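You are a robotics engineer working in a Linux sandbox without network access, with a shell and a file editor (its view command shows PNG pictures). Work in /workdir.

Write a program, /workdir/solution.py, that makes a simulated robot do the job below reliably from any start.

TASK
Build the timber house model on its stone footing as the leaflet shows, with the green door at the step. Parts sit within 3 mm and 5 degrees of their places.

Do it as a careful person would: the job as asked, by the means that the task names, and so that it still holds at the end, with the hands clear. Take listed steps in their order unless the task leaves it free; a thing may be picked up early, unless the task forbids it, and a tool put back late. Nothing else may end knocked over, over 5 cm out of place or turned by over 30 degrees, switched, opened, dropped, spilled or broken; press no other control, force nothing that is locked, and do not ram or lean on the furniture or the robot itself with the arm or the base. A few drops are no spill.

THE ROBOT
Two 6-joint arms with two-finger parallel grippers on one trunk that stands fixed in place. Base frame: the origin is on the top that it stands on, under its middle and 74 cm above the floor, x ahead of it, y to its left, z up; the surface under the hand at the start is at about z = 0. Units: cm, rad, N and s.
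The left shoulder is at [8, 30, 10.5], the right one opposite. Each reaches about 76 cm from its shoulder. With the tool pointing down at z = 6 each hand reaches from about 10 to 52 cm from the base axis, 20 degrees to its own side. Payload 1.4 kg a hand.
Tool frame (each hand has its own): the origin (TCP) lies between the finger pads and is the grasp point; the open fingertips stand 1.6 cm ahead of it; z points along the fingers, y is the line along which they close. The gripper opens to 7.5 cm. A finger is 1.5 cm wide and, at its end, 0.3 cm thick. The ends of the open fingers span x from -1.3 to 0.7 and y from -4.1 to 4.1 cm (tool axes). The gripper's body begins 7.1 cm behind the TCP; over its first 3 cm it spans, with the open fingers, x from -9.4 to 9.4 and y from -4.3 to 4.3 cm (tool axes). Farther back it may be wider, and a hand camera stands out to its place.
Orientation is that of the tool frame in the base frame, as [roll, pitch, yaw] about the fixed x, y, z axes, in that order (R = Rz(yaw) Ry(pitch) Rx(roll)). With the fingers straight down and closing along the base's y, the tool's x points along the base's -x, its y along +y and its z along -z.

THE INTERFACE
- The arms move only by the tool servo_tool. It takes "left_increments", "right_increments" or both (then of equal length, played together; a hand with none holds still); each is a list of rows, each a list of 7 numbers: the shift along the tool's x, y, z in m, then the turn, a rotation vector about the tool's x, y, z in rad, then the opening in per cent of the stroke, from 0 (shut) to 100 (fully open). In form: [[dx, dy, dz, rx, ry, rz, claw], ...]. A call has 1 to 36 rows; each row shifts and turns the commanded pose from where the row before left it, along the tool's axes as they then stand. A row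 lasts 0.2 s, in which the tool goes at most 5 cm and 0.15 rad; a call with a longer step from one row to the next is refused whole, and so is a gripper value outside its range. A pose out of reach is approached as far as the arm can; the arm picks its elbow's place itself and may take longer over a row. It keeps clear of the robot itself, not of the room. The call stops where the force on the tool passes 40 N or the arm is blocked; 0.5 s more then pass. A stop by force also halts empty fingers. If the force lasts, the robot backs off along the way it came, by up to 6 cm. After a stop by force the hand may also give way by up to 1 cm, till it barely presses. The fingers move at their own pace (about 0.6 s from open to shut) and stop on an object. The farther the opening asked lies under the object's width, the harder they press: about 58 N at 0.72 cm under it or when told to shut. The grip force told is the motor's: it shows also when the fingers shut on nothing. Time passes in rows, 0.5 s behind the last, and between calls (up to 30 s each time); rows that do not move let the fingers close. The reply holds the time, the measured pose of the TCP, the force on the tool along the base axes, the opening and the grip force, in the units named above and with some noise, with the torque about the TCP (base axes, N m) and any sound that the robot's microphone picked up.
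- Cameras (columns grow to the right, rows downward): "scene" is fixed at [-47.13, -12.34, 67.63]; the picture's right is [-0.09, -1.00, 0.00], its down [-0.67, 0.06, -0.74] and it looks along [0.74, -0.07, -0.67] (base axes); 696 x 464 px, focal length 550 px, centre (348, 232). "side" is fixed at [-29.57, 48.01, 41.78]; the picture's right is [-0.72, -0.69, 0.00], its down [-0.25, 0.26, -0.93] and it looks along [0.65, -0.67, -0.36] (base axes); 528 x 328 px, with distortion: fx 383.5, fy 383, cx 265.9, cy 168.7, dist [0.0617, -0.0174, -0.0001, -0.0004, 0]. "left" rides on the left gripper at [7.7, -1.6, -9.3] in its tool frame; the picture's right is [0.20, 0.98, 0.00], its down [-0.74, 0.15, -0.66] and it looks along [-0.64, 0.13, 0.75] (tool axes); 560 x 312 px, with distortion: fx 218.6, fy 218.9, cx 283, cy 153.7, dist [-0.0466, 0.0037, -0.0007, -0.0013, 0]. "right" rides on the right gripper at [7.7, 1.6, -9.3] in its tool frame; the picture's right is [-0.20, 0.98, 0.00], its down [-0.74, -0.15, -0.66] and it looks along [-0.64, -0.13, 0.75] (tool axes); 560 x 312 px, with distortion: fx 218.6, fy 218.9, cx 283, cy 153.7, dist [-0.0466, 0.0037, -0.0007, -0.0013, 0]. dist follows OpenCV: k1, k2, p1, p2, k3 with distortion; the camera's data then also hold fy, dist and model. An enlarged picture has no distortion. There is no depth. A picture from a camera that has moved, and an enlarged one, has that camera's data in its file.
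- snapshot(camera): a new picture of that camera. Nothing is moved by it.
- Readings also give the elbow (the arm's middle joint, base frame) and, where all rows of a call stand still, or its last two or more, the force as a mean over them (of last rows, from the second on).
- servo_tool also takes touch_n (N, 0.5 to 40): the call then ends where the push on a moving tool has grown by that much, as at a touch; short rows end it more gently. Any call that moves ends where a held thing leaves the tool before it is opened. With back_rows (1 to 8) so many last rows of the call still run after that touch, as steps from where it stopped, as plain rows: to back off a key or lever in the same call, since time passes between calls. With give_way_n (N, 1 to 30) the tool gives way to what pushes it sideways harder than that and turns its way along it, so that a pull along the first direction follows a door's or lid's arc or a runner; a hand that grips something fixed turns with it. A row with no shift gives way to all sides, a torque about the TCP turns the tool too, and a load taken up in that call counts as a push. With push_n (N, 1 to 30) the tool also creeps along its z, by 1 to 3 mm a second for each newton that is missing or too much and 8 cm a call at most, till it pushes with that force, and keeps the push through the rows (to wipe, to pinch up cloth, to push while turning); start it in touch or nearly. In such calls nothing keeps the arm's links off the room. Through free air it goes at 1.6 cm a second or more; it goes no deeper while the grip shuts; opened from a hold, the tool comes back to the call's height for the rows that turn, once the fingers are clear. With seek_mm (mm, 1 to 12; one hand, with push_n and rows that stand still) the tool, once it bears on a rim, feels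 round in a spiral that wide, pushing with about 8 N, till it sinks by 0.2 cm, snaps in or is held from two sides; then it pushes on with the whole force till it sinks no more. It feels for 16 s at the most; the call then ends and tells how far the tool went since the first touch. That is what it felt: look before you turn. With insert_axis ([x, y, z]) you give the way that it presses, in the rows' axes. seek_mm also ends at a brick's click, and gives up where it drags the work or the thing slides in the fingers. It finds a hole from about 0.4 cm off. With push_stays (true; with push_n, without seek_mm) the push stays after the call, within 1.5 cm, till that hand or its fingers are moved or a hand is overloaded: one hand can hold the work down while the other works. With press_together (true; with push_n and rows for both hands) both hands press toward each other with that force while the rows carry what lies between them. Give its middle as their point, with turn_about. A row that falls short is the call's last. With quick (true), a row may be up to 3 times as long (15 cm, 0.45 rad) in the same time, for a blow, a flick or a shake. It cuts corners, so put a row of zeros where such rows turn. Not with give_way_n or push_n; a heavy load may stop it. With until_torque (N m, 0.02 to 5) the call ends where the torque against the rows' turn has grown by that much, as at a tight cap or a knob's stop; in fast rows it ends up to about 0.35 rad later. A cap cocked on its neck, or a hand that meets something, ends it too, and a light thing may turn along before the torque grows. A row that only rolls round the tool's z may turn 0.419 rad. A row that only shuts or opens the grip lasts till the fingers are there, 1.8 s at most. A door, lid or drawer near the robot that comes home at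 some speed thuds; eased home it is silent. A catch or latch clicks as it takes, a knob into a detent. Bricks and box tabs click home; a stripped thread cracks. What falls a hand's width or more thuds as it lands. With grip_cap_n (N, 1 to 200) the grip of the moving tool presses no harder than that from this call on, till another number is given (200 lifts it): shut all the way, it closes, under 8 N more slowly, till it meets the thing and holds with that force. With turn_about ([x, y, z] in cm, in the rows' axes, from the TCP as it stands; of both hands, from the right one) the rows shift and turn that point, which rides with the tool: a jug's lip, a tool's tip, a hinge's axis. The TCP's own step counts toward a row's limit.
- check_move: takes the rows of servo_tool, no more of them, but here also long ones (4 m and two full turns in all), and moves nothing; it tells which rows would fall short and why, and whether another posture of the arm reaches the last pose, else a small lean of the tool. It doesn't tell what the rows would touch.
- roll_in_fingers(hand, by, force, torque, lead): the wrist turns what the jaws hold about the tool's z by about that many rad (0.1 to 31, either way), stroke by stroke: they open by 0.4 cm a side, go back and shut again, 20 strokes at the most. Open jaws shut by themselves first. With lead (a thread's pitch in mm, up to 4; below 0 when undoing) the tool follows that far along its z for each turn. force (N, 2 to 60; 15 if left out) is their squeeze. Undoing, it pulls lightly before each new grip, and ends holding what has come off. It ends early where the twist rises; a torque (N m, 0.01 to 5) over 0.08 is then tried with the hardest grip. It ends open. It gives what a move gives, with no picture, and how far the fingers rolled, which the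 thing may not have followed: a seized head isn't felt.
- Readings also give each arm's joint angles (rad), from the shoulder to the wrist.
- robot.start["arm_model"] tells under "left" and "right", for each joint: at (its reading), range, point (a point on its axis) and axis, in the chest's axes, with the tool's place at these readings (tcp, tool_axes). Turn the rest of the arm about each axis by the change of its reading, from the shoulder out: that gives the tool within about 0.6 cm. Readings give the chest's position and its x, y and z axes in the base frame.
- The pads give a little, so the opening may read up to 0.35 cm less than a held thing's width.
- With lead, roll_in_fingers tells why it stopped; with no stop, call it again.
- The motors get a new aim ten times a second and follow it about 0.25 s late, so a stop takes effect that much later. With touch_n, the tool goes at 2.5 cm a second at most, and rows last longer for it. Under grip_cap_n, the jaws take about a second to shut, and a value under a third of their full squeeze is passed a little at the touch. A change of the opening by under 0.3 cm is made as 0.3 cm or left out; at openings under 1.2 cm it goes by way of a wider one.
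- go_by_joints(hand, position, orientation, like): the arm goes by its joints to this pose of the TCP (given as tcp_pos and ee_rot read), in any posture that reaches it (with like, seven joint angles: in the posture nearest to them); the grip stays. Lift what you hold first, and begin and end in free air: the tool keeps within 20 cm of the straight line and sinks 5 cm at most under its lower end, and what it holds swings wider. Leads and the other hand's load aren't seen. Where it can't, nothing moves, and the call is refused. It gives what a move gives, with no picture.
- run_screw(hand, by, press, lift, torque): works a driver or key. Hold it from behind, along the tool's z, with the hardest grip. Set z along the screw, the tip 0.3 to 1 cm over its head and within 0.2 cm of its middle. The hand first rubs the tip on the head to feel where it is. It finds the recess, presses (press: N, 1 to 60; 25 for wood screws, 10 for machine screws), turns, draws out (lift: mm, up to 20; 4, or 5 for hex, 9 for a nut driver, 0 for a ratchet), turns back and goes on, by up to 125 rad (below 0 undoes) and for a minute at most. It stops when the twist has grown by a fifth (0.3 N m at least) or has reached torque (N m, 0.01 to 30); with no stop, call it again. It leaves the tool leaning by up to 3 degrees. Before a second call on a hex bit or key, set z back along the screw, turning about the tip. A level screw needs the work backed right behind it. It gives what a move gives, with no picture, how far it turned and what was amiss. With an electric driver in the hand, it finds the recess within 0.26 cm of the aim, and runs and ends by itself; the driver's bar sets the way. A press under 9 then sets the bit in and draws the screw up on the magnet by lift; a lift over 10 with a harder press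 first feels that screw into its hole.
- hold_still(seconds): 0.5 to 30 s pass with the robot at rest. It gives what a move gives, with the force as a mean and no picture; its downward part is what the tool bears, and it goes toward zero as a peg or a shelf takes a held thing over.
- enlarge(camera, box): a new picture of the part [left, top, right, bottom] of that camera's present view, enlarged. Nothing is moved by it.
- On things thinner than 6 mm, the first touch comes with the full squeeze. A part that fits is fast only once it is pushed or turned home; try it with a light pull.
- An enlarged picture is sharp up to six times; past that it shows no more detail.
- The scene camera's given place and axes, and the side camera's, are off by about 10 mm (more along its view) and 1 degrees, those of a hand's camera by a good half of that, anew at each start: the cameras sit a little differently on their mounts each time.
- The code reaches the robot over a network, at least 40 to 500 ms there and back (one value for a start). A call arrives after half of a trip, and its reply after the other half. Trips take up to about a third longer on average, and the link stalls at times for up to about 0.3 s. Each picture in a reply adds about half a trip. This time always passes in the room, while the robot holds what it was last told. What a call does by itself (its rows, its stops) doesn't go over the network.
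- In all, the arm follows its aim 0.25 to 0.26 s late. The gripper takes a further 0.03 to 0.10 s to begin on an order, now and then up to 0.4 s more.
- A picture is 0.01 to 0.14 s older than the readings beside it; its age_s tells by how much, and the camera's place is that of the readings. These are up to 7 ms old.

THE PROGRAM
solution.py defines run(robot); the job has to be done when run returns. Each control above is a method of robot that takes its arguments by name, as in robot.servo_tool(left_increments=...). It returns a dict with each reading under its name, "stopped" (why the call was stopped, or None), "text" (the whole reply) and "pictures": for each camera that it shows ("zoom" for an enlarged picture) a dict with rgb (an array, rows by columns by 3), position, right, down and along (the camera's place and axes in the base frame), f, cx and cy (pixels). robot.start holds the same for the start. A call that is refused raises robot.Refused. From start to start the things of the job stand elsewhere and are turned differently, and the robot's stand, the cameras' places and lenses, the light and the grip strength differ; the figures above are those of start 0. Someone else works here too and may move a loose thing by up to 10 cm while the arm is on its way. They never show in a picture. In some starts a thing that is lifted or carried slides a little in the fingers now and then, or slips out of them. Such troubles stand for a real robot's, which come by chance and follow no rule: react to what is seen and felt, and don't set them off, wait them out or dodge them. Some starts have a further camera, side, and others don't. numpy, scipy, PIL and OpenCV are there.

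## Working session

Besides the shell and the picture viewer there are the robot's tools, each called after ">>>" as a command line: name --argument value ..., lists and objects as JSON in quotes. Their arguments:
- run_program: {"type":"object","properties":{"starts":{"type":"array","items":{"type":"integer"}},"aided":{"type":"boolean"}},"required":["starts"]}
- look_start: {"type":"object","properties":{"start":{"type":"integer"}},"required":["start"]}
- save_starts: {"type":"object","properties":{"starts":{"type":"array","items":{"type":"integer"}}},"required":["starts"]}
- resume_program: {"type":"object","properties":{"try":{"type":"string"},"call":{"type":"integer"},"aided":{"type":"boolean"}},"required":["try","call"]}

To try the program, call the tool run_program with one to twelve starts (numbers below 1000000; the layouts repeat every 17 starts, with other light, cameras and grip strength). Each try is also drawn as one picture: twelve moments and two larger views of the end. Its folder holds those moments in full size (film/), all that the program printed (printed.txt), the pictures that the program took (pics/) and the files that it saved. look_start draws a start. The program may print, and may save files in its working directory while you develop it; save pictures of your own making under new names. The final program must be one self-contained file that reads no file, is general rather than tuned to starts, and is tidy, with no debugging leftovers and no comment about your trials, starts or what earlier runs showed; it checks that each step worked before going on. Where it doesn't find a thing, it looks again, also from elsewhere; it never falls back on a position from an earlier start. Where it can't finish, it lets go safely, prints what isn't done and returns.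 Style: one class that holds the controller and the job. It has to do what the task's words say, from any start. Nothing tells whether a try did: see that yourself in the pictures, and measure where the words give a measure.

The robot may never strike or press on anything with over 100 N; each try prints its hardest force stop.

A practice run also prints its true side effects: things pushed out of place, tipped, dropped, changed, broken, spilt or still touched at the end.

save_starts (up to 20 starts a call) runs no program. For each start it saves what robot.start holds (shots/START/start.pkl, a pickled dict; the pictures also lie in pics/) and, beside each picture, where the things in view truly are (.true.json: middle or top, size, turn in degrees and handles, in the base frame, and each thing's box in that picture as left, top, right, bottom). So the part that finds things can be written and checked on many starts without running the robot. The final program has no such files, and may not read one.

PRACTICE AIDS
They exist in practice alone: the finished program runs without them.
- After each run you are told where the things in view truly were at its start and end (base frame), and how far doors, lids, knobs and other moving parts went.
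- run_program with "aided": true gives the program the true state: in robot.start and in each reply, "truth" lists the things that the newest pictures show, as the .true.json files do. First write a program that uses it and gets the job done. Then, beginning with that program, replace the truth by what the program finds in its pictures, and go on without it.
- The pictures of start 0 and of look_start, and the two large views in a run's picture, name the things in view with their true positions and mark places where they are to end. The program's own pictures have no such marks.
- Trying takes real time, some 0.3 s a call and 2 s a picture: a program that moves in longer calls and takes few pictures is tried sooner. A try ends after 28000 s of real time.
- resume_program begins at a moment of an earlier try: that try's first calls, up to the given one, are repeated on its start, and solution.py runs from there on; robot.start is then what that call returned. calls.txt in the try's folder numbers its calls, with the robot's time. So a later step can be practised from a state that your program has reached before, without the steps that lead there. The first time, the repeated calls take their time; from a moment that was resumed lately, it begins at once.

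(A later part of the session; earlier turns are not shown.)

```bash
cd /workdir; cat src/d_move.py; cat exp/dbg.py exp/fin.py; cat exp/scn.py
```

```text
    # ------------------------------------------------------------ moving

    def rows(self, arm, aims):
        """The rows that lead through these joint aims, and the pose that they end in."""
        rows, command = [], arm.command
        for pose in forward(np.array(aims)):
            step = (to_twist(inv(command) @ pose) / ROW_UNITS).round(4)
            command = command @ from_twist(step * ROW_UNITS)
            rows.append([*step.tolist(), float(arm.claw)])
        return {arm.name + "_increments": rows}, command

    def allowed(self, arm, corners):
        """Whether the robot would follow a way through these angles: it keeps its own distance from itself."""
        aims = self.paced(arm, self.readings_for(arm, np.array(corners)))
        aims = aims[::-1 - len(aims) // 36][::-1]
        return "fall short" not in self.robot.check_move(**self.rows(arm, aims)[0])["text"]

    def play(self, arm, aims, **options):
        """Send the arm through these joint aims, a row each where that is not too long."""
        path = np.vstack([arm.aim, aims])
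        if np.isnan(path).any():
            raise RuntimeError(f"the {arm.name} arm does not reach")
        aims = np.vstack([np.linspace(a, b, 2 + int(effort / 1.15))[1:]
                          for a, b, effort in zip(path, path[1:], efforts(path))])
        for start in range(0, len(aims), 36):
            rows, command = self.rows(arm, aims[start:start + 36])
            reply = self.robot.servo_tool(**rows, **options)
            arm.command, arm.aim = command, inverse(command)
            self.take_readings(reply)
            short = np.abs(arm.stance.read - arm.aim).max() > 0.08
            if reply["stopped"] or "out of reach" in reply["text"]:  # the robot then holds the pose it got to
                print('   short', arm.stance.read, arm.aim)  # DEBUG
                self.take_readings(reply, fresh=arm)
            if reply["stopped"] or short:
                raise RuntimeError(f"the {arm.name} arm was stopped: {reply['stopped'] or 'it fell short'}")
            if arm.held and arm.stance.gap < EMPTY:
                raise RuntimeError(f"the {arm.held.kind} has slipped out")

    def paced(self, arm, corners):
        """Aims along straight joint moves through the corners, easing in and out."""
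        corners = [arm.aim, *corners]
        path = np.vstack([np.linspace(a, b, 24, endpoint=False) for a, b in zip(corners, corners[1:])] + corners[-1:])
        effort = np.r_[0, np.cumsum(efforts(path) + 1e-9)]
        speeds = np.r_[0.25, 0.6, np.ones(int(effort[-1])), 0.6, 0.25]
        marks = np.cumsum(speeds) / speeds.sum() * effort[-1]
        return np.column_stack([np.interp(marks, effort, joint) for joint in path.T])

    def solve(self, arm, poses):
        """Angles for tool poses. Where the wrist does not bend so far, the tool leans out about its low end."""
        poses = inv(self.shoulder(arm)) @ poses
        pivot = arm.held.local[:3, 3] if arm.held else TIP
        for _ in range(12):
            angles = inverse(poses)
            excess = np.nan_to_num(self.readings_for(arm, angles)[..., 3] - UPPER[3] + 0.05).clip(0)
            if excess.max() < 1e-3:
                break
            hinge = shift(*np.moveaxis(poses @ [*pivot, 1], -1, 0)[:3]) @ turn(2, np.nan_to_num(angles[..., 0]))
            poses = hinge @ turn(1, -0.7 * excess) @ inv(hinge) @ poses
        return angles

    def readings_for(self, arm, angles):
        zero, sag, _, rest = arm.errors[:24].reshape(4, 6)
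        return angles - zero - sag * gravity_torques(angles) - rest

    def set_gap(self, arm, gap, **options):
        arm.claw = float(np.clip(100 * gap / STROKE, 0, 100))
        self.play(arm, [arm.aim] * 2, **options)

    def other(self, arm):
        return self.arms[arm is self.arms[0]]

    def clearance(self, arm, angles, gap, scene, load=None, alone=False):
        """For each row of angles, the least room around the arm and its load (points in the tool's frame)."""
        centres, radii = self.balls(arm, angles, gap)
        radii = radii + 0.5 * (np.arange(len(radii)) >= 2 * len(FINGER_BALLS))
        own, own_radii = centres[:, -8:], radii[-8:]
        centres, radii = centres[:, :-2], radii[:-2]
        if load is not None:
            centres = np.concatenate([apply(self.shoulder(arm) @ forward(angles), load), centres], 1)
            radii = np.r_[np.zeros(len(load)), radii]
        other = self.other(arm)
        fixed = [STAND_BALLS, self.standing_balls(other)[-2:] + [0, 0, 0, 3]]
        if not alone:
            fixed += [self.standing_balls(other)[3::2] + [0, 0, -sink, 1.5 + self.shyness] for sink in other.sinks]
        room = np.minimum(distance(scene, centres), ball_distance(np.vstack(fixed), centres))
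        hand = centres[:, :-15]
        room[:, :-15] = np.minimum.reduce([
            room[:, :-15], hand[..., 2] - self.headroom, ball_distance(KEEP_OUT, hand),
            (np.linalg.norm(hand[:, :, None] - own[:, None], axis=-1) - own_radii).min(-1) - 0.7,
            -(hand[..., :2] @ self.bounds[:, :2].T + self.bounds[:, 2]).max(-1)])
        above_table = (centres[..., 2] - radii).min(1)
        return np.minimum((room - radii).min(1), np.where(above_table < 1, 4 * above_table, above_table + 3))

    def mark_bounds(self):
        """Nothing is known of the room, so the hands keep near the robot and the things of the job."""
        points = [(x, y) for x in (0, 42) for y in (-30, 30)]
        points += [p for shape, pose in self.scene() for p in apply(pose, shape.corners)[:, :2]]
        self.bounds = ConvexHull(points).equations - [0, 0, OVERHANG]

    def room_to_move(self, arm, angles):
        """The clearance of the arm as it now is, with what it holds."""
        load = arm.held and apply(arm.held.local, arm.held.shape.skin)
        return self.clearance(arm, angles, arm.stance.gap, self.scene([arm.held]), load)

    def postures(self, arm, count):
        """Random joint angles that hold the hand over the table."""
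        angles = self.random.uniform([-0.8, -0.7, 0.6, 0.4, -1.1, -1.95], [2.2, 0.9, 2.2, 1.5, 1.1, 1.95], (30000, 6))
        angles[:, 0] *= -arm.side
        angles = angles[np.abs(angles[:, 1:4].sum(1) - 2.6) < 0.9]
        tools = (self.shoulder(arm) @ forward(angles))[:, :3, 3]
        over = (tools[:, 2] > self.headroom + 4) & (tools[:, :2] @ self.bounds[:, :2].T + self.bounds[:, 2] < -4).all(1)
        angles = angles[over][:count]
        return angles[joint_room(angles) > 0.04]

    def route(self, arm, goal):
        """Corners of a free way to the goal's angles, or None. Near its ends it may be as tight as they are."""
        ends = np.array([self.angles(arm), goal])
        tight = np.minimum(self.room_to_move(arm, ends) - 0.25, MARGIN)

        def spare(angles):
            margin = np.minimum((tight + 0.1 * np.abs(angles[:, None] - ends) @ LEVERS).min(1), MARGIN)
            within = joint_room(angles) > min(0, *joint_room(ends)) - 0.01
            within &= angles[:, 1] > min(-0.8, *ends[:, 1]) - 0.01  # the elbow does not go far back
            return np.where(within, self.room_to_move(arm, angles) - margin, -1)

        if spare(joint_line(*ends)).min() >= 0:
            return [goal]
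        nodes = [ends - [0, lean, lift, -tip * (lean + lift), 0, 0]
                 for lean in (0, 0.15, 0.4) for lift in (-0.1, 0.1, 0.3, 0.6) for tip in (0, 1)]
        nodes += [self.postures(arm, 350), [PARKED]]
        for spread in (0.08, 0.15, 0.25, 0.4):
            shares = np.r_[[0, 1] * 25, self.random.random(30)][:, None]
            nodes.append(ends[0] + shares * (ends[1] - ends[0]) + spread * self.random.normal(size=(len(shares), 6)))
        nodes = np.vstack(nodes)
        nodes = np.vstack([ends, nodes[spare(nodes) > 0.3]])
        return shortest_way(nodes, spare) or winding_way(ends, spare, self.random)

    def try_travel(self, arm, goal, *beyond):
        """Go to the goal's angles if there is a free way, and the robot allows it and the angles beyond."""
        if np.isnan([goal, *beyond]).any():
            return False
        arm.way = UP
        if np.abs(goal - self.angles(arm)).max() < 0.03:
            return True
        for shyness in (0, 2, 4):
            self.shyness = shyness
            corners = self.route(arm, goal)
            self.shyness = 0
            if corners is None:
                break
            if self.allowed(arm, [*corners, *beyond]):
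                arm.leads = []
                self.play(arm, self.paced(arm, self.readings_for(arm, np.array(corners))))
                return True
        return False

    def travel(self, arm, goal, *beyond):
        if not self.try_travel(arm, goal, *beyond):
            raise RuntimeError(f"the {arm.name} arm has no free way")

    def make_way(self, arm, angles):
        """Park the other arm where it leaves this one room at these angles."""
        other = self.other(arm)
        needed = self.balls(arm, angles, STROKE)[0].reshape(-1, 3)
        choices = np.array([PARKED + [pan * other.side, lean, -lean, 0, 0, 0]
                            for lean in (0, 0.35) for pan in (0, 0.35, 0.7)])
        room = [min(cdist(centres, needed).min(), 18) for centres in self.balls(other, choices, 0)[0]]
        choice = choices[np.argmax(room * (self.room_to_move(other, choices) > MARGIN))]
        if not self.try_travel(other, choice):  # this arm may be shutting it in
            self.travel(arm, PARKED)
            self.travel(other, choice)

    def unfold(self, arm):
        """Draw the hand straight back from where it starts, then raise it."""
        arm.claw = 0.0
        step = to_twist(inv(arm.command) @ forward(PARKED + [0, 0.2, 0.4, 0, 0, 0]))
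        line = inverse(np.array([arm.command @ from_twist(step * share) for share in np.linspace(0.2, 1, 5)]))
        self.play(arm, self.paced(arm, [*line, PARKED]))

    def aims_for(self, arm, poses, senses):
        """The aims that bring the tool to these poses when the joints come turning in these senses."""
        lead = LEAD_BIAS + senses * LEAD
        for earlier, seen in arm.leads[-4:]:
            lead = lead + (earlier == senses) * (seen - lead) * 0.5
        return self.readings_for(arm, self.solve(arm, poses)) + (1 + arm.errors[12:18]) * lead

    def slide(self, arm, goal):
        """Move the tool straight along its way, in or out, to the goal."""
        height = (self.pose(arm) - goal)[:3, 3] @ arm.way
        shares = np.linspace(0, 1, 4 + int(abs(height) / 0.7))
        line = along(arm.way, height * (1 - shares) ** 1.3) @ goal
        senses = np.sign(np.gradient(self.solve(arm, line), axis=0))
        aims = np.where(SIDEWAYS & (arm.way[2] == 1), arm.aim, self.aims_for(arm, line, senses))[1:]
        self.play(arm, aims, **({"touch_n": TOUCH_FORCE} if height > 0 else {}))

    def withdraw(self, arm, least=0):
        """Draw the hand straight out along its way by so much at least, and on till it is clear of things."""
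        poses = along(arm.way, least + np.arange(16)) @ self.pose(arm)
        angles = self.solve(arm, poses)
        angles = angles[np.minimum.accumulate(joint_room(self.readings_for(arm, angles))) > -0.05]
        best = 0
        if len(angles):
            room = np.minimum(self.room_to_move(arm, angles), 1.5)
            best = np.argmax(room - 0.02 * np.arange(len(room)) - 9 * (np.minimum.accumulate(room) < room[0] - 0.5))
        while best and not self.allowed(arm, [angles[best]]):
            best //= 2
        if least + best:
            self.slide(arm, poses[best])

    def steer(self, arm, goal, points, tolerance):
        """Come along the hand's way onto the goal, anew till the points (tool frame) are in line with their places.

        The joints stick, so small corrections fail; each joint backs off and comes again from the same side.
        """
        wanted, idle = self.solve(arm, goal), SIDEWAYS & (arm.way[2] == 1)
        climb = self.solve(arm, along(arm.way, 1.2) @ goal) - wanted
        if np.isnan(climb).any():
            raise RuntimeError(f"the {arm.name} arm does not reach")
        senses = np.where(idle, 1, -np.sign(climb))
        climb = np.where(idle, 0, -senses * np.maximum(np.abs(climb), 3.5 * LEAD))

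        def miss(joints):
            tools = self.shoulder(arm) @ forward(np.array([np.where(joints, self.angles(arm), wanted), wanted]))
            offsets = np.subtract(*apply(tools, points))
            return np.linalg.norm(offsets - 0.7 * np.outer(offsets @ arm.way, arm.way), axis=1).max()

        for attempt in range(6):
            if arm.leads and miss(True) < tolerance * (1 + 0.15 * attempt):
                break
            again = idle & [not arm.leads or miss(joint) > 0.4 * tolerance for joint in np.eye(6, dtype=bool)]
            aim = np.where(idle & ~again, arm.aim, self.aims_for(arm, goal, senses))
            back = again * 4 * LEAD
            if np.abs(aim - arm.aim).max() < 0.05:
                rows = [np.where(idle, arm.aim, aim + climb)]
            else:
                rows = list(self.paced(arm, [aim + climb - back]))
            rows += [aim + climb - back * share for share in ((1, 1, 0.5, 0.2, 0) if again.any() else (0,))]
            rows += [aim + climb * share for share in (0.7, 0.4, 0.2, 0.07, 0)]
            self.play(arm, rows)
            arm.leads.append((senses * (again | ~idle), arm.aim - arm.stance.read))
        if miss(True) > 1:
            raise RuntimeError(f"the {arm.name} arm does not get there")
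        print('      steered', round(miss(True),2), ((self.angles(arm)-wanted)*1000).round(0))  # DEBUG


# ======================================================================== development wrapper
import time, pickle, traceback, builtins
np.set_printoptions(precision=2, suppress=True, linewidth=200)
NAMES = {'stone footing': 'footing', 'corner post': 'post', 'wall plate': 'plate', 'house leaflet': 'leaflet'}


DUMP = False
LOG = open('log.txt', 'w', buffering=1)


def print(*a): builtins.print(*a, file=LOG)


def draw(b, view, sc=1.5):
    im = cv2.resize(view.rgb[..., ::-1].copy(), None, fx=sc, fy=sc, interpolation=cv2.INTER_CUBIC)
    if not b.things: return im
    P = b.viewpoint(view.camera, view.stance)[0]
    e = edge_points(view, b.scene(seen_from=P), range(len(b.things)), 1)
    if len(e.points) < 2: return im
    lk, pl, _ = edge_profiles(view, e, 1); s = (lk * np.exp(-.5 * (pl / 1.1) ** 2)).max(1)
    for u, g in zip(e.pixels, s):
        cv2.circle(im, tuple(((u + .5) * sc * 8 - 4).astype(int)), 8, (0, 255, 0) if g > .35 else (0, 255, 255) if g > .12 else (255, 0, 255), -1, cv2.LINE_AA, 3)
    return im


class Spy:
    def __init__(s, robot):
        s._r, s.calls, s.truth, s.clock = robot, 0, {}, 0
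        s.start, s.Refused = robot.start, robot.Refused

    def __getattr__(s, name):
        def call(**k):
            r = getattr(s._r, name)(**k); s.calls += 1; s.clock = r.get('clock', s.clock)
            if r.get('stopped'): print('   STOPPED', r['stopped'], '|', r['text'][:600].replace('\n', ' ; '))
            for word in ('thud', 'click', 'crack', 'sound', 'heard'):
                if word in r['text'].lower(): print('   SOUND', [l for l in r['text'].split('\n') if word in l.lower()]); break
            if name == 'check_move' and 'short' in r['text']: print('   CHECK', len(list(k.values())[0]), r['text'][:230])
            if name == 'servo_tool' and 'out of reach' in r['text']: print('   REACH', [l for l in r['text'].split('\n') if 'out of reach' in l])
            if name == 'enlarge': s.seen += r.get('truth') or []
            return r
        return call
    seen = []


class Dev(HouseBuilder):
    shots, depth, surveying = 0, 0, True

    def save(s, views, tag):
        if not views: return
        ims = [cv2.resize(draw(s, v), (840, 468 if v.rgb.shape[1] == 560 else 540)) for v in views[:4]]
        ims = [np.pad(i, ((0, 540 - len(i)), (0, 0), (0, 0))) for i in ims]
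        if len(ims) == 3: ims.append(0 * ims[0])
        im = np.vstack([np.hstack(ims[k:k + 2]) for k in range(0, len(ims), 2)])
        s.shots += 1; cv2.imwrite('d%03d_%s.jpg' % (s.shots, tag), im, [1, 80]); return s.shots

    def see(s, views, *a):
        HouseBuilder.see(s, views, *a)
        s.dump(views)
        if views: n = s.save(views, 'fit'); print('      [d%s c%d]' % (n, s.robot.calls), s.compare())

    def dump(s, views):
        if not DUMP: return
        with open('views.pkl', 'ab') as f:
            for v in views:
                pickle.dump(dict(cam=v.camera.name, png=cv2.imencode('.png', v.rgb)[1], depth=cv2.imencode('.png', v.robot_depth.clip(0, 255).astype(np.uint8))[1], focal=v.focal, centre=v.centre, n=s.shots + 1,
                                 eye=s.viewpoint(v.camera, v.stance)[0], things=[(t.kind, s.pose(t), getattr(t, 'shown', 0), getattr(t, 'match', 0)) for t in s.things]), f)

    def note_groove(s, post, view, quarter, facing, darker, n):
        with open('grooves.txt', 'a') as f: builtins.print(s.shots, [t is post for t in s.things].index(True), view.camera.name, quarter, round(facing, 2), round(darker, 2), n, round(view.focal / np.linalg.norm(s.eye(view.camera, view.stance) - s.pose(post)[:3, 3]), 1), file=f)

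    def try_out(s, thing, guesses, views, *a):
        s.depth += 1; out = HouseBuilder.try_out(s, thing, guesses, views, *a); s.depth -= 1
        if s.headroom < 20 and len(views) < 8 and (not s.surveying or out): print('      [d%s]' % s.save(views[-4:], 'try'), s.compare([thing]))
        return out

    def compare(s, things=None):
        """estimate against truth, relative to the footing where that was seen"""
        seen, s.robot.seen = s.robot.seen, []
        for t in seen:
            if 'footing' in t['name']: s.F = shift(*t['centre'][:2]) @ turn(2, t['yaw'] * DEG)
        if not seen or not hasattr(s, 'F'): return ''
        G = s.F @ inv(s.pose(s.things[0])); out = []
        for t in things or [getattr(s, 'current', None)]:
            c = [x for x in seen if t and NAMES.get(x['name'], x['name']) == t.kind]
            if not c: continue
            P = G @ s.pose(t); m = (P @ [*t.shape.middle, 1])[:3]
            x = min(c[::-1], key=lambda x: np.linalg.norm(x['centre'] - m))
            sym = {'post': 360, 'chimney': 90}.get(t.kind, 180)
            out.append('err %s yaw %.0f tilt %.1f/%s' % (m - x['centre'], (np.arctan2(P[1, 0], P[0, 0]) / DEG - x['yaw'] + sym / 2) % sym - sym / 2, np.arccos(min(P[2, 2], 1)) / DEG, x['tilt']))
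        return ' '.join(out)

    def survey(s):
        log, enl = [], s.enlarge

        def enlarge(camera, area):
            v = enl(camera, area); log.append(dict(cam=camera.name, tag='%d.0' % len(log), rgb=v.rgb, focal=v.focal, centre=v.centre, stances=[dict(vars(a.stance)) for a in s.arms])); return v
        s.enlarge = enlarge
        try: HouseBuilder.survey(s)
        finally:
            del s.enlarge; pickle.dump(log, open('log.pkl', 'wb')); pickle.dump(dict(s.robot.start), open('start.pkl', 'wb'))
        s.surveying = False
        print('FOUND', [(t.kind, s.pose(t)[:2, 3].round(1).tolist()) for t in s.things])

    def pick(s, plan):
        s.current = plan.thing; return HouseBuilder.pick(s, plan)

    def advance(s):
        print('=== call', s.robot.calls, 'clock %.0f cpu %.0f' % (s.robot.clock, time.process_time()))
        s.dump_state()
        if s.robot.calls > 3000: raise KeyError('too long')
        return HouseBuilder.advance(s)

    def recover(s):
        s.dump_state()
        s.total = getattr(s, 'total', 0) + 1
        if s.total > 14: raise KeyError('too many troubles')
        return HouseBuilder.recover(s)

    def dump_state(s, name=None):
        class P(pickle.Pickler):
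            def persistent_id(p, o):
                for k, v in SHARED.items():
                    if o is v: return k
        with open(name or 'st_%d.pkl' % s.robot.calls, 'wb') as f: P(f).dump({k: v for k, v in vars(s).items() if k not in ('robot', 'mishaps') and not callable(v)})

    def load_state(s, path):
        class U(pickle.Unpickler):
            def persistent_load(p, k): return SHARED[k]
        old = U(open(path, 'rb')).load(); vars(s).update(old); s.total = 0; s.mishaps = (RuntimeError, ValueError, s.robot.Refused)


SHARED = {**SHAPES, **{k: globals()[k] for k in ('ON_TABLE', 'IN_SLOT', 'IN_HAND', 'SLID', 'SET_DOWN', 'FALLING', 'ASKEW')}}
RESUME, Scenario = None, Dev


def run(robot):
    if RESUME:
        b = Scenario.__new__(Scenario); b.robot = Spy(robot); b.robot.calls = RESUME[1]
        b.load_state('/workdir/runs/%s/st_%d.pkl' % RESUME); b.unfold = lambda arm: arm.side > 0 and getattr(b, 'patch', int)()
    else: b = Scenario(Spy(robot))
    try:
        b.work()
    except Exception:
        print(traceback.format_exc()); builtins.print(traceback.format_exc()[-150:])
    builtins.print(open('log.txt').read().strip().split('\n')[-1][:150], 'END troubles', getattr(b, 'total', 0), 'call', b.robot.calls, 'clock %.0f cpu %.0f' % (b.robot.clock, time.process_time()))


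def run(robot):
    HouseBuilder(robot).work()


RESUME = ('032_start116', 348)
```

```bash
cd /workdir; ls runs/037_start123/*.pkl | xargs -n1 basename | sort -t_ -k2 -n | tr '\n' ' '; echo; cat lg; tail -40 runs/037_start123/log.txt | cut -c1-200; grep -n "def flipped" -A14 src/*.py
```

```text
log.pkl start.pkl st_108.pkl st_123.pkl st_162.pkl st_179.pkl st_211.pkl st_230.pkl st_262.pkl st_278.pkl st_316.pkl st_334.pkl st_376.pkl st_394.pkl st_429.pkl st_432.pkl st_478.pkl st_495.pkl st_548.pkl st_565.pkl st_611.pkl st_627.pkl st_658.pkl st_675.pkl st_703.pkl st_720.pkl st_753.pkl st_769.pkl st_803.pkl st_819.pkl st_853.pkl st_872.pkl st_916.pkl st_932.pkl st_936.pkl st_939.pkl st_969.pkl st_970.pkl st_982.pkl st_983.pkl st_995.pkl st_998.pkl st_1008.pkl st_1009.pkl st_1021.pkl st_1022.pkl st_1034.pkl st_1035.pkl st_1047.pkl st_1050.pkl st_1060.pkl st_1061.pkl st_1073.pkl 
#!/bin/bash
# lg RUN : compact log after the survey
sed -n '/FOUND/,$p' /workdir/runs/$1/log.txt | grep -v -E "steered" | awk '/^ +\[d/{d=$0; sub(/^ +/,"",d); next} {print $0, d; d=""}' | cut -c1-${2:-200}
   -> True [36.6  2.  -0.4] [ 0. -0.  1.]
TROUBLE no grasp brings the chimney to its place
=== call 998 clock 1536 cpu 326
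REVIEW chimney [36.6  2.  -0.4]
      [d189] 
   study chimney 2 15.4 0.99
   -> True [36.5  2.  -0.4] [ 0. -0.  1.]
TROUBLE no grasp brings the chimney to its place
=== call 1009 clock 1555 cpu 329
REVIEW chimney [36.5  2.  -0.4]
      [d190] 
   study chimney 2 14.2 0.99
   -> True [36.8  1.9 -0.4] [ 0. -0.  1.]
TROUBLE no grasp brings the chimney to its place
=== call 1022 clock 1578 cpu 332
REVIEW chimney [36.8  1.9 -0.4]
      [d191] 
   study chimney 2 14.5 0.98
   -> True [36.7  1.9 -0.4] [ 0. -0.  1.]
TROUBLE no grasp brings the chimney to its place
=== call 1035 clock 1600 cpu 334
REVIEW chimney [36.7  1.9 -0.4]
      [d192] 
   study chimney 2 15.7 0.99
   -> True [36.6  1.9 -0.4] [ 0. -0.  1.]
TROUBLE no grasp brings the chimney to its place
=== call 1050 clock 1626 cpu 337
REVIEW chimney [36.6  1.9 -0.4]
      [d193] 
   study chimney 2 15.4 0.99
   -> True [36.5  2.  -0.4] [ 0. -0.  1.]
TROUBLE no grasp brings the chimney to its place
=== call 1061 clock 1644 cpu 340
REVIEW chimney [36.5  2.  -0.4]
      [d194] 
   study chimney 2 15.3 0.99
   -> True [36.6  2.  -0.4] [ 0. -0.  1.]
TROUBLE no grasp brings the chimney to its place
Stopped: no grasp brings the chimney to its place
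Not in place: chimney
src/a_math.py:432:def flipped(kind, pose):
src/a_math.py-433-    """The poses in which a thing has much the same outline. One that is alike either way up is taken as upright."""
src/a_math.py-434-    quarters = np.arange(4) * np.pi / 2
src/a_math.py-435-    turns = {"end wall": turn(1, quarters), "window wall": turn(1, quarters[::2]), "door wall": turn(1, quarters[::2]),
src/a_math.py-436-             "plate": turn(0, quarters), "chimney": np.vstack([turn(0, quarters), turn(1, quarters[1::2])])}
src/a_math.py-437-    middle = shift(*SHAPES[kind].middle)
src/a_math.py-438-    poses = pose @ middle @ turns.get(kind, [np.eye(4)]) @ inv(middle)
src/a_math.py-439-    lowest = apply(poses, SHAPES[kind].corners)[..., 2].min(1)
src/a_math.py-440-    poses = shift(z=lowest[0] - lowest) @ poses
src/a_math.py-441-    return [pose for pose in poses if pose[2, 2] > -0.1 or kind not in ("plate", "chimney")]
src/a_math.py-442-
src/a_math.py-443-
src/a_math.py-444-def cast(scene, rays):
src/a_math.py-445-    """Where rays from the origin first meet the scene, a list of (shape, pose)."""
src/a_math.py-446-    hit = Record(depth=np.full(len(rays), 1e3), paint=np.full(len(rays), -1), normal=np.zeros((len(rays), 3)))
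```

```bash
cd /workdir; cat src/e_find.py
```

```text
    # ------------------------------------------------------------ looking

    def enlarge(self, camera, area):
        reply = self.robot.enlarge(camera=camera.name, box=[int(round(side)) for side in area])
        return self.make_view(camera, reply["pictures"]["zoom"])

    def overview(self, camera):
        return self.enlarge(camera, (0, 0, *camera.lens["rgb"].shape[1::-1]))

    def close_ups(self, points, cameras, border=1.0):
        """Enlarged views of the points, from those of the cameras that have some of them in sight."""
        views = []
        for camera in cameras:
            view = self.make_view(camera, camera.lens)
            seen = apply(inv(self.viewpoint(camera)[0]), points)
            seen = seen[in_sight(view, seen, 8)]
            if len(seen) < 3:
                continue
            size, bulge = np.array(view.rgb.shape[1::-1]), camera.lens.get("dist", [0])[0]
            pixels = project(view, seen) - view.centre
            pixels = view.centre + pixels * (1 + bulge * (pixels ** 2).sum(1, keepdims=True) / view.focal ** 2)
            share = ((np.ptp(pixels, axis=0) + 2 * border * view.focal / seen[:, 2].mean()) / size).max()
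            half = size / 2 * np.clip(share, 1 / 5.5, 1)
            middle = np.clip((pixels.min(0) + pixels.max(0)) / 2, half, size - half)
            views.append(self.enlarge(camera, (*(middle - half), *(middle + half))))
        return views

    def outline(self, thing):
        return apply(self.pose(thing), thing.shape.skin)

    def face(self, arm, points, others=(), without=(), elevation=50):
        """Move the arm to where its camera sees the points from near, and not as the other eyes do."""
        middle = points.mean(0)

        def worth(eyes):
            ways = unit(eyes - middle)
            value = np.exp(-((np.arcsin(ways[:, 2]) / DEG - elevation) / 35) ** 2)
            value *= np.minimum((14 + np.ptp(points, axis=0).max() / 2) / np.linalg.norm(eyes - middle, axis=1), 1)
            for eye in others:
                value *= 1.03 - (ways @ unit(eye - middle)).clip(0) ** 3
            return value[:, None]

        self.go_to_see(arm, points[::1 + len(points) // 40], worth, without)

    def eye(self, camera, stance=None):
        return self.viewpoint(camera, stance)[0][:3, 3]

    def go_to_see(self, arm, points, worth, without=()):
        """Move the arm, if it can, to where its camera sees the most of the points.

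        worth(eyes) tells what a sight of each point from each of these places of the camera is worth.
        """
        angles = self.postures(arm, 4000)
        eyes = self.shoulder(arm) @ forward(angles) @ arm.mount @ from_twist(arm.errors[-6:])
        view = self.make_view(arm, arm.lens, self.standing_balls(arm)[:-15])
        seen = in_sight(view, apply(inv(eyes), points), 25) * worth(eyes[:, :3, 3])
        effort = np.abs(angles - arm.stance.read) @ LEVERS / 600
        best = np.argsort(-seen.sum(1) * (1 - effort))[:400]
        best = best[self.room_to_move(arm, angles[best]) > MARGIN + 1][:40]
        balls = np.vstack([STAND_BALLS, self.standing_balls(self.other(arm))])
        scene = self.scene(without)
        for k in best:
            eye = shift(*-eyes[k, :3, 3])
            rays, centres = apply(eye, points), apply(eye, balls[:, :3])
            shares = np.clip(rays @ centres.T / (rays ** 2).sum(1, keepdims=True), 0, 0.97)
            seen[k] *= (np.linalg.norm(shares[..., None] * rays[:, None] - centres, axis=2) > balls[:, 3]).all(1)
            seen[k] *= cast([(shape, eye @ pose) for shape, pose in scene], rays).depth > 0.97
        for k in sorted(best, key=lambda k: -seen[k].sum() * (1 - effort[k]))[:4]:
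            if seen[k].any() and self.try_travel(arm, angles[k]):
                break

    def scan(self, arm, views, points, count):
        """Add views from above that show the points where the views so far show them least."""
        def worth(eyes):
            offsets = eyes[:, None] - points
            alike = np.einsum("npk,vpk->nvp", unit(offsets), ways).clip(0) ** 4
            sharp = np.minimum(40 / np.linalg.norm(offsets, axis=2), 1) ** 2
            return sharp * unit(offsets)[..., 2] / (1 + 2 * (alike * seen).sum(1)) ** 2

        for _ in range(count):
            places = np.array([self.viewpoint(view.camera, view.stance)[0] for view in views])
            ways = unit(places[:, None, :3, 3] - points)
            seen = np.array([in_sight(view, apply(inv(place), points)) * (1 if view.camera is arm else 0.4)
                             for view, place in zip(views, places)])
            self.go_to_see(arm, points, worth)
            views.append(self.keep(self.overview(arm)))
        self.travel(arm, PARKED)
        return views[-count:]

    # ------------------------------------------------------------ finding the parts

    def candidates(self, group, views, rests, count, near=(25, 0), reach=65, without=()):
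        """The likeliest (score, pose) of a group of (shape, pose) by its paints, within a circle on the table."""
        shape = group[0][0]
        cell = max(0.4, shape.radius / 18)
        xs, ys = (middle + np.arange(-reach, reach, cell) for middle in near)
        ground = np.stack(np.meshgrid(xs, ys), -1)
        eyes = [self.viewpoint(view.camera, view.stance)[0] for view in views]
        evidence, found = {}, []

        def layer(height, paint):
            if paint not in evidence:
                evidence[paint] = [paint_evidence(view, paint, self.scene(without, eye))
                                   for view, eye in zip(views, eyes)]
            cells, total = np.insert(ground, 2, height, axis=2).astype(np.float32), np.float32([0.05, 0.7])
            for view, eye, picture in zip(views, eyes, evidence[paint]):
                points = cv2.transform(cells, inv(eye)[:3])
                seen = cv2.remap(picture, project(view, points).astype(np.float32), None, cv2.INTER_LINEAR)
                total = total + seen * in_sight(view, points)[..., None]
            return total[..., 0] / total[..., 1]

        bare = cv2.medianBlur(np.uint8(layer(0, GREY) > 0.25), 5)
        on_table = distance_transform_edt(distance_transform_edt(1 - bare) * cell < 10) * cell > 11.5
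        for rest in rests:
            cuts = level_cuts([(member, rest @ pose) for member, pose in group], cell)
            layers = [(layer(height, paint), kernel) for height, paint, kernel in cuts]
            best, best_yaw = np.full(ground.shape[:2], -1.0), np.zeros(ground.shape[:2])
            for yaw in np.linspace(0, 2 * np.pi, 4 * int(3 + min(shape.radius, 9)), endpoint=False):
                spin = cv2.getRotationMatrix2D((len(layers[0][1]) // 2,) * 2, -yaw / DEG, 1)
                score = sum(cv2.filter2D(cut, -1, cv2.warpAffine(kernel, spin, kernel.shape)) for cut, kernel in layers)
                best_yaw[score > best] = yaw
                best = np.maximum(best, score)
            best *= np.maximum(on_table, 0.4 if len(views) > 1 else 1) * (np.linalg.norm(ground - near, axis=2) < reach)
            rows, columns = np.nonzero((best == maximum_filter(best, 9)) & (best > 0.06))
            found += [(best[r, c], shift(xs[c], ys[r]) @ turn(2, best_yaw[r, c]) @ rest) for r, c in zip(rows, columns)]
        return sorted(found, key=lambda candidate: -candidate[0])[:count]

    def tumbled(self, thing, views, near, reach):
        """The likeliest poses of a thing by its paints, however it lies or leans on others with one axis level.

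        They are bred from random ones, each given as x, y, z, yaw, tilt and the axis that is level.
        """
        points, normals, paints = surface_samples(thing.shape, 160, self.random)
        points, corners = points - thing.shape.middle, thing.shape.skin - thing.shape.middle
        eyes = [self.viewpoint(view.camera, view.stance)[0] for view in views]
        maps = [unexplained(view, self.scene([thing], eye), set(paints)) for view, eye in zip(views, eyes)]
        size, above = int(4 * (reach + 12)), shift(near[0], near[1], 900)
        cells = np.insert(np.indices((size, size)).reshape(2, -1).T / 2 - size / 4, 2, -900, axis=1)
        heights = 900 - cast(self.scene([thing], above), cells / 900).depth.reshape(size, size)
        heights = maximum_filter(heights.clip(0), 2)

        def poses_of(genes):
            x, y, z, yaw, tilt, axis = genes.T
            return shift(x, y, z) @ turn(2, yaw) @ turn(0, tilt) @ LEVEL_AXES[axis.astype(int)]

        def gaps(poses):
            places = apply(poses, corners)
            i, j = np.moveaxis((2 * (places[..., :2] - near) + size / 2 + 0.5).clip(0, size - 1).astype(int), -1, 0)
            return np.maximum((places[..., 2] - heights[i, j]).min(1), 0) + np.minimum(places[..., 2].min(1), 0)

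        def settled(genes, share):
            some = self.random.random(len(genes)) < share
            genes[some, 4] = np.round(genes[some, 4] / (np.pi / 2)) * np.pi / 2
            genes[:, :2] = genes[:, :2].clip(near - reach, near + reach)
            gap = gaps(poses_of(genes))
            genes[:, 2] -= gap - gap.clip(0, 0.3)
            return genes

        def scores(genes, count, penalty):
            poses, total = poses_of(genes), 0
            for view, eye, (depth, shares) in zip(views, eyes, maps):
                seen = (inv(eye) @ poses).astype(np.float32)
                places = apply(seen, points[:count].astype(np.float32))
                facing = -(unit(seen[:, None, :3, 3]) @ seen[:, :3, :3])[:, 0] @ normals[:count].T
                pixels = project(view, places) / 2 + 0.5
                column, row = np.moveaxis(pixels.clip(0, np.array(depth.shape[::-1]) - 1).astype(int), -1, 0)
                shows = (np.abs(pixels[..., 0] - column) + np.abs(pixels[..., 1] - row) < 2) & (places[..., 2] > 2)
                shows &= places[..., 2] < depth[row, column] + 0.3
                total += (np.nan_to_num(shares[paints[:count], row, column] - penalty) * shows * facing.clip(0)).sum(1)
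            return total * (1 + 0.05 * (np.abs(np.sin(2 * genes[:, 4])) < 1e-6))

        genes = self.random.random((20000, 6)) * [2 * reach, 2 * reach, 1, 2 * np.pi, 2 * np.pi, 3]
        genes[:, :2] += near - reach
        genes[:, 2] = 25 * genes[:, 2] ** 2
        genes = settled(genes, 0.4)
        genes = genes[np.argsort(-scores(genes, 40, 0.05))[:240]]
        for progress in np.linspace(0, 1, 20):
            brood = genes.repeat(25, 0)
            brood += self.random.normal(size=brood.shape) * [1.5, 1.5, 1.5, 0.5, 0.5, 0] * 0.08 ** progress
            brood = settled(brood, 0.2)
            brood[::25] = genes
            worth = scores(brood, int(40 + 120 * progress), 0.1 + 0.3 * progress).reshape(-1, 25)
            genes = brood[25 * np.arange(len(genes)) + worth.argmax(1)]
            genes = genes[np.argsort(-worth.max(1))[:max(int(0.87 * len(genes)), 30)]]
        distinct = []
        for pose in poses_of(genes) @ shift(*-thing.shape.middle):
            skin = apply(pose, thing.shape.skin)
            if all(cdist(skin, apply(other, thing.shape.points)).min(1).mean() > 0.3 for other in distinct):
                distinct.append(pose)
        return distinct[:6]

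    def anchor(self, thing, view, seen):
        """Take in that a view shows the thing roughly at this pose (camera frame)."""
        corners = box(*np.column_stack([thing.shape.low, thing.shape.high]).ravel())[1::2] * [0.7, 0.7, 1]
        expected = apply(inv(self.viewpoint(view.camera, view.stance)[0]) @ self.pose(thing), corners)
        miss = (project(view, apply(seen, corners)) - project(view, expected)).ravel()
        slopes = self.pixel_slopes(view, expected.repeat(2, 0), np.tile(np.eye(2), (4, 1)),
                                   np.full(8, [t is thing for t in self.things].index(True)))
        spread = slopes @ self.cov @ slopes.T + np.diag((0.9 * view.focal / expected[:, 2].repeat(2)) ** 2)
        if miss @ np.linalg.solve(spread, miss) > 35:
            return False
        gain = self.cov @ slopes.T @ inv(spread)
        self.correct(gain @ miss)
        self.cov -= gain @ spread @ gain.T
        return True

    def checked_fit(self, views, things=None, least=0.5):
        """A fit that is undone unless enough of the expected edges are then seen."""
        before = self.belief()
        self.fit(views, things)
        things = things or self.things
        shown = sum(t.shown for t in things)
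        if shown > 2 and sum(t.shown * t.match for t in things) > least * shown:
            return True
        self.restore(before)
        return False

    def family(self, thing):
        return [thing] + [t for t in self.things if t.parent is thing]

    def try_out(self, thing, guesses, views, spread=ON_TABLE, parent=None):
        """Take that one of the guesses at a thing, (kind, pose), which the views bear out best.

        Returns (support, pose) for each guess, the best first, or nothing where none holds.
        """
        before, outcomes = self.belief(), []
        for kind, pose in guesses:
            thing.kind, thing.shape = kind, SHAPES[kind]
            self.attach(thing, parent, pose, spread)
            self.fit(views, self.family(thing))
            outcomes.append((sum(t.shown * (t.match - 0.45) for t in self.family(thing)), thing.local, self.belief()))
            self.restore(before)
        outcomes.sort(key=lambda outcome: -outcome[0])
        self.last = outcomes and (round(float(outcomes[0][0]), 1), [(round(float(f['shown']), 1), round(float(f['match']), 2)) for t, f in outcomes[0][2][2] if t is thing])  # DEBUG
        if not outcomes or outcomes[0][0] < 1:
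            return []
        self.restore(outcomes[0][2])
        return [outcome[:2] for outcome in outcomes]

    def seek(self, thing, views, near, reach, rivals=()):
        """Look for a thing on the table by its paints, check the likeliest places by its edges, give the support."""
        kind, middle = thing.kind, [*thing.shape.middle, 1]
        spread = ON_TABLE * [*[max(1, thing.shape.radius / 8)] * 2, 1, 1, 1, 1]
        group = [(member.shape, inv(self.pose(thing)) @ self.pose(member)) for member in self.family(thing)]
        rests = [np.eye(4)] + ([] if self.expect_upright and kind != "post" else fallen_rests(kind))
        found = self.candidates(group, views, rests, 8, near, reach, self.family(thing))
        print(thing.kind, [(round(float(s),2), p[:2,3].round(1).tolist()) for s,p in found])  # DEBUG
        if kind == "leaflet":  # white walls mislead; a leaflet is apt to stand near the work and face it
            found += [(0, self.pose(self.things[0]) @ turn(2, bearing * DEG) @ shift(y=away))
                      for bearing in sorted(range(-90, 91, 10), key=abs) for away in (21, 26)]
        before, best, most = self.belief(), None, 0
        while found:
            here = [np.linalg.norm((pose - found[0][1]) @ middle) < 3.5 for _, pose in found]
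            guesses = [(name, turned) for (_, pose), close in zip(found, here) if close
                       for name in (kind, *rivals) for turned in lookalikes(kind, pose)]
            found = [candidate for candidate, close in zip(found, here) if not close]
            support = self.try_hard(thing, guesses, views, spread)
            if support > most:
                most, best = support, self.belief()
                if support >= SURE and (kind in PARTS or thing.match > 0.85):
                    break
            self.restore(before)
        self.restore(best or before)
        thing.support = most  # DEBUG
        return most

    def try_hard(self, thing, guesses, views, spread):
        """Try out the guesses, and more round the best where only some of its edges have caught."""
        before = self.belief()
        outcomes = self.try_out(thing, guesses, views, spread)
        print('      ', guesses[0][1][:3, 3].round(1), self.last)  # DEBUG
        if outcomes and thing.match < 0.8:
            kind, pose = thing.kind, thing.local
            nudges = np.vstack([np.zeros(6), 2 * spread * self.random.normal(size=(8, 6))])
            self.restore(before)
            outcomes = self.try_out(thing, [(kind, nudged(pose, nudge)) for nudge in nudges], views, spread)
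            print('         ', self.last)  # DEBUG
        return outcomes[0][0] if outcomes else 0

    def seek_anyhow(self, thing, views, near, reach):
        """Look for a thing on the table, and for a part that has been handled also leaning or lying on others."""
        before, support = self.belief(), self.seek(thing, views, near, reach)
        if not self.surveyed or thing.kind not in PARTS or (support > SURE and thing.match > 0.85):
            return support
        on_table, poses = self.belief(), [thing.local] * bool(support)
        self.restore(before)
        poses += self.tumbled(thing, views, near, reach)
        guesses = [(thing.kind, pose) for rough in poses for pose in flipped(thing.kind, rough)]
        askew = self.try_hard(thing, guesses, views, ASKEW)
        if askew:
            leaning, flat = self.belief(), laid_flat(thing.shape, thing.local)
            propped = distance(self.scene([thing]), self.outline(thing)).min() < 1
            self.restore(before)
            level = self.try_hard(thing, [(thing.kind, flat)], views, ON_TABLE)
            if level > support:
                support, on_table = level, self.belief()
            if askew > ((1.15 if propped else 1.6) * support + 2) * bool(support):
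                self.restore(leaning)
                return askew
        self.restore(on_table)
        return support

    def read_grooves(self, post, views):
        """Gather which faces of a post are dark along their middle. Turns it to suit, and tells if it had to."""
        grid = np.array([[(1, y, z) for y in (-0.8, -0.6, -0.2, 0, 0.2, 0.6, 0.8)] for z in np.arange(1, 7.5, 0.7)])
        signs = post.grooves.copy()
        for view, quarter in itertools.product(views, range(4)):
            eye = self.viewpoint(view.camera, view.stance)[0]
            face = inv(eye) @ self.pose(post) @ turn(2, quarter * np.pi / 2)
            facing, points = unit(inv(face)[:2, 3] - [1, 0])[0], apply(face, grid)
            points = points[in_sight(view, points).all(1)]
            if facing < 0.45 or len(points) < 3 or facing * view.focal < 7 * points[0, 0, 2]:
                continue
            hidden = cast(self.scene([post], eye), points.reshape(-1, 3)).depth.reshape(-1, 7) < 1
            pixels = project(view, points[~hidden.any(1)]).astype(np.float32)
            if len(pixels) > 2:
                light = np.log(cv2.remap(cv2.blur(view.rgb, (2, 2)), pixels, None, cv2.INTER_LINEAR).sum(2) + 25.0)
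                darker = np.minimum(light[:, :2].max(1), light[:, 5:].max(1)) - light[:, 2:5].min(1)
                vote = facing * np.clip((np.median(darker) - 0.25) / 0.15, -1, 1)
                signs[quarter % 2] += vote if quarter < 2 else -vote
                self.note_groove(post, view, quarter, facing, np.median(darker), len(pixels))  # DEBUG
        quarters = [[0, 3], [1, 2]][int(signs[0] < -0.3)][int(signs[1] < -0.3)]
        post.local = post.local @ turn(2, quarters * np.pi / 2)
        post.grooves = np.clip(signs @ turn(2, quarters * np.pi / 2)[:2, :2], -3, 3)
        return quarters > 0

    def study(self, thing):
        """Look at a thing closely from several sides, till it is plain where it is and which way round."""
        views, needed, thing.sure = [], 2, False
        for _ in range(6):
            pose = self.pose(thing)
            arm = min(self.arms, key=lambda arm: np.linalg.norm((arm.shoulder - pose)[:2, 3]) + 99 * bool(arm.held)
                      + 6 * sum(view.camera is arm for view in views))
            self.make_way(arm, self.angles(arm))
            self.face(arm, self.outline(thing), [self.eye(view.camera, view.stance) for view in views], [thing], 55)
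            self.checked_fit([self.overview(arm)], [other for other in self.things if other.sure])
            views += [self.keep(view) for view in self.close_ups(self.outline(thing), [arm], 3.5)]
            if len(views) < needed:
                continue
            poses = [thing.local] if thing.parent else flipped(thing.kind, thing.local)
            if thing.kind == "post" and pose[2, 2] > 0.9 and not thing.parent:
                poses = thing.local @ turn(2, np.arange(12) * np.pi / 6)
            outcomes = self.try_out(thing, [(thing.kind, guess) for guess in poses], views, thing.spread, thing.parent)
            print('   study', thing.kind, len(views), outcomes and round(outcomes[0][0], 1), round(thing.match, 2))  # DEBUG
            thing.sure = bool(outcomes) and thing.match > 0.55 and outcomes[0][0] > 3.5
            if thing.sure and thing.kind == "post":
                thing.grooves = np.zeros(2)
                if self.read_grooves(thing, views):
                    self.try_out(thing, [("post", thing.local)], views, thing.spread, thing.parent)
                print('      grooves', thing.grooves)  # DEBUG
                if thing.grooves.min() < 0.6 and len(views) < 4:
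                    continue
            if not thing.sure and self.seek_anyhow(thing, views, pose[:2, 3], 11):
                needed = min(len(views) + 2, 6)
            elif thing.sure or len(views) > 2:
                break
        self.discard(views)
        return thing.sure

    def find_again(self, thing, reaches):
        """Search ever wider round the place where a thing was last known to be."""
        last = apply(self.pose(thing), thing.shape.middle[None])[0]
        views = [self.overview(camera) for camera in self.fixed]
        for reach in reaches:
            self.attach(thing, None, NOWHERE, ON_TABLE)
            ground = np.array([(x, y, 1) for x in np.linspace(-1, 1, 9) for y in np.linspace(-1, 1, 9)])
            ground = ground * [reach, reach, 1] + [*last[:2], 0]
            for arm in self.arms:
                if not arm.held:
                    self.make_way(arm, self.angles(arm))
                    for view in self.scan(arm, views, ground, 2 + reach // 25):
                        self.checked_fit([view])
            if self.seek_anyhow(thing, self.trusted(views), last[:2], reach + 3) and self.study(thing):
                break
        self.discard(views)
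        return thing.sure

    def review(self):
        """Make sure of the things that have not shown as expected; with a part in hand, only of the house."""
        for thing in self.family(self.things[0]) if self.held() else self.things:
            if thing.sure:
                continue
            print('REVIEW', thing.kind, self.pose(thing)[:3, 3].round(1))  # DEBUG
            former, fallen = (thing.parent, thing.local, thing.spread), thing.spread is FALLING
            tops = [self.outline(member)[:, 2].max() for member in self.family(thing) if thing.kind not in PARTS]
            self.headroom = max([LOOSE_HEIGHT, *tops])
            try:
                for arm in self.arms:
                    self.withdraw(arm)
                reaches = (12, 16, 28, 60) if fallen or self.troubles > 2 else (12, 16)
                if fallen or not self.study(thing):
                    self.find_again(thing, reaches)
            finally:
                self.headroom = -np.inf
                if not thing.sure:
                    self.attach(thing, *former)
            print('   ->', thing.sure, self.pose(thing)[:3, 3].round(1), self.pose(thing)[2, :3].round(2))  # DEBUG
            if fallen and not thing.sure:
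                raise RuntimeError(f"the {thing.kind} is not found")
            if thing.spread is ASKEW:
                self.settle(thing)
            thing.sure = True
            self.mark_bounds()
            if fallen:  # it may have knocked others
                self.see([self.overview(arm) for arm in self.arms])

    def settle(self, thing):
        """A part that has come to rest on the footing or the rack goes with that. It is the first to be taken."""
        thing.stray = True
        for base in self.things[:1] + self.of_kind("rack"):
            local = inv(self.pose(base)) @ self.pose(thing)
            if (np.abs(local[:2] @ [*thing.shape.middle, 1]) < base.shape.high[:2]).all():
                self.attach(thing, base, local, SET_DOWN)

    def footing_sightings(self, views):
        """(score, view, pose in the camera's frame) for each view that shows the footing, the best first."""
        group = [(SHAPES["footing"], np.eye(4))]
        return sorted(((score, view, inv(self.viewpoint(view.camera, view.stance)[0]) @ pose) for view in views
                       for score, pose in self.candidates(group, [view], [np.eye(4)], 1, without=self.things)
                       if score > 0.22),
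                      key=lambda sighting: -sighting[0])

    def register(self, views):
        """Bring the cameras into line with each other by the footing."""
        sightings = self.footing_sightings(views)
        if sightings and not self.things:
            _, view, seen = sightings[0]
            self.add_thing("footing", self.viewpoint(view.camera, view.stance)[0] @ seen, ON_TABLE * [8, 8, 1, 1, 1, 2])
        agreeing = [view for _, view, seen in sightings if self.anchor(self.things[0], view, seen)]
        fits = [self.checked_fit([view], self.things[:1]) for view in agreeing]
        print([round(float(s[0]),2) for s in sightings], [v.camera.name for v in agreeing], fits)  # DEBUG
        return sum(fits)

    def trusted(self, views):
        """The views whose camera's place is well known."""
        known = self.locate(next(thing for thing in self.things if thing.sure))[1]
        places = [self.viewpoint(view.camera, view.stance) for view in views]
        return [view for view, (eye, slopes) in zip(views, places)
                if self.vagueness(slopes - known, (eye @ [0, -10, 35, 1])[:3]).max() < 0.6]

    def of_kind(self, kind):
        return [thing for thing in self.things if thing.kind == kind]

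    def missing(self):
        return [kind for kind, number in STOCK.items() for _ in range(number - len(self.of_kind(kind)))]

    def find_new(self, kind, views):
        rivals = {"plate", "ridge beam"} & set(self.missing()) - {kind} if kind in ("plate", "ridge beam") else ()
        thing = self.add_thing(kind)
        support = self.seek(thing, views, self.pose(self.things[0])[:2, 3], self.spread, rivals)
        if support >= (1 if kind in PARTS else SURE):
            thing.sure = kind != "post" and support >= SURE
            return thing
        self.remove(thing)
        return None

    def find_walls(self, views):
        if not self.of_kind("rack"):
            rack = self.find_new("full rack", views)
            if not rack:
                return
            rack.kind, rack.shape = "rack", SHAPES["rack"]
        rack = self.of_kind("rack")[0]
        for slot in SLOTS:
            kinds = sorted({kind for kind in self.missing() if kind.endswith("wall")})
            if kinds and not any(abs(wall.local[1, 3] - slot) < 1 for wall in self.family(rack)[1:]):
                wall = self.add_thing(kinds[0])
                if not self.try_out(wall, [(kind, shift(0, slot, 0.6)) for kind in kinds], views, IN_SLOT, rack):
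                    self.remove(wall)

    def find_missing(self, views):
        for kind in STOCK:
            if kind.endswith("wall"):
                if kind in self.missing():
                    self.find_walls(self.trusted(views))
            else:
                while kind in self.missing() and self.find_new(kind, self.trusted(views)):
                    pass

    def survey(self):
        """Look over the table from above until every part is found."""
        self.things, self.headroom = [], 26.5
        self.restore(self.unlearned)
        self.mark_bounds()
        views = [self.overview(camera) for camera in self.fixed]
        ground = np.array([(x, y, 2.0) for x in range(-12, 70, 7) for y in range(-56, 57, 7)])
        middle = ground[np.linalg.norm(ground - [33, 0, 2], axis=1) < 25]
        for _ in range(4):
            for arm in self.arms:
                self.scan(arm, views, middle, 2)
            if len(self.footing_sightings(views)) > 1 and self.register(views):
                break
        else:
            raise RuntimeError("the footing is not found")
        corners = apply(self.pose(self.things[0]), block(11, 9, 2.1, 2.1)[::2])
        for arm in self.arms:
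            self.register(self.scan(arm, views, corners, 2))
        ground = ground[np.linalg.norm(ground - corners.mean(0), axis=1) < 48]
        for self.spread, self.expect_upright in ((49, True), (49, True), (53, False), (58, False)):
            above = shift(-6, 0, -45)
            ground = ground[cast(self.scene(seen_from=inv(above)), apply(above, ground)).depth > 0.9]
            for arm in self.arms:
                for view in self.scan(arm, views, ground, 4):
                    self.checked_fit([view])
            self.find_missing(views)
            self.mark_bounds()
            if self.of_kind("leaflet"):
                self.headroom = LOOSE_HEIGHT
                for thing in [thing for thing in self.things if not thing.sure]:
                    if not self.study(thing):
                        self.remove(thing)
            if not self.missing():
                break
        else:
            raise RuntimeError("not found: " + ", ".join(self.missing()))
        for view in views:
            if view.stance is None:
                self.checked_fit([view])
        self.discard(views)
        self.mark_bounds()
        self.headroom, self.expect_upright, self.surveyed = -np.inf, False, True
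```

```bash
cd /workdir; sed -n '/=== call 932/,/=== call 970/p' runs/037_start123/log.txt | cut -c1-160 | head -40; printf "\n\nRESUME = ('037_start123', 939)\n" > exp/scn.py; ./mk scn
```

```text
=== call 932 clock 1412 cpu 305
PLAN 1 chimney place left 3.6 [ 18.5 -22.2   3.2] direct 
   STOPPED stopped in row 14 (left hand): the held thing left the tool; the commanded pose is now the measured one | clock: 1419.6 ; left_tcp_pos: [36.51, 6.99,
   SOUND ['heard: thud']
   short [-0.74  0.05  1.46  1.01 -0.32 -0.45] [-0.57  0.01  1.53  1.11 -0.35 -0.57]
TROUBLE the left arm was stopped: stopped in row 14 (left hand): the held thing left the tool; the commanded pose is now the measured one
=== call 939 clock 1424 cpu 305
REVIEW chimney [37.5  5.7 21.4]
chimney [(0.09, [35.7, 2.4]), (0.08, [35.2, 2.8]), (0.07, [32.4, 2.4]), (0.06, [21.9, 8.8])]
      [d177] 
       [35.7  2.4  1.1] (1.4, [(13.8, 0.55)])
      [d178] 
          (2.3, [(13.6, 0.62)])
      [d179] 
       [32.4  2.4  0. ] (-2.9, [(17.3, 0.28)])
      [d180] 
       [21.9  8.8  1.1] (-13.5, [(34.6, 0.06)])
      [d181] 
       [35.   2.3  1.1] (1.6, [(13.8, 0.57)])
      [d182] 
          (1.9, [(19.2, 0.55)])
      [d183] 
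       [38.2  2.1  1.1] (1.4, [(14.0, 0.55)])
      [d184] 
          (1.4, [(12.8, 0.56)])
      [d185] 
   study chimney 2 4.6 0.61
   -> True [36.5  2.1 -0.4] [ 0. -0.  1.]
      [d186 c969] 
TROUBLE no grasp brings the chimney to its place
=== call 970 clock 1483 cpu 320
```

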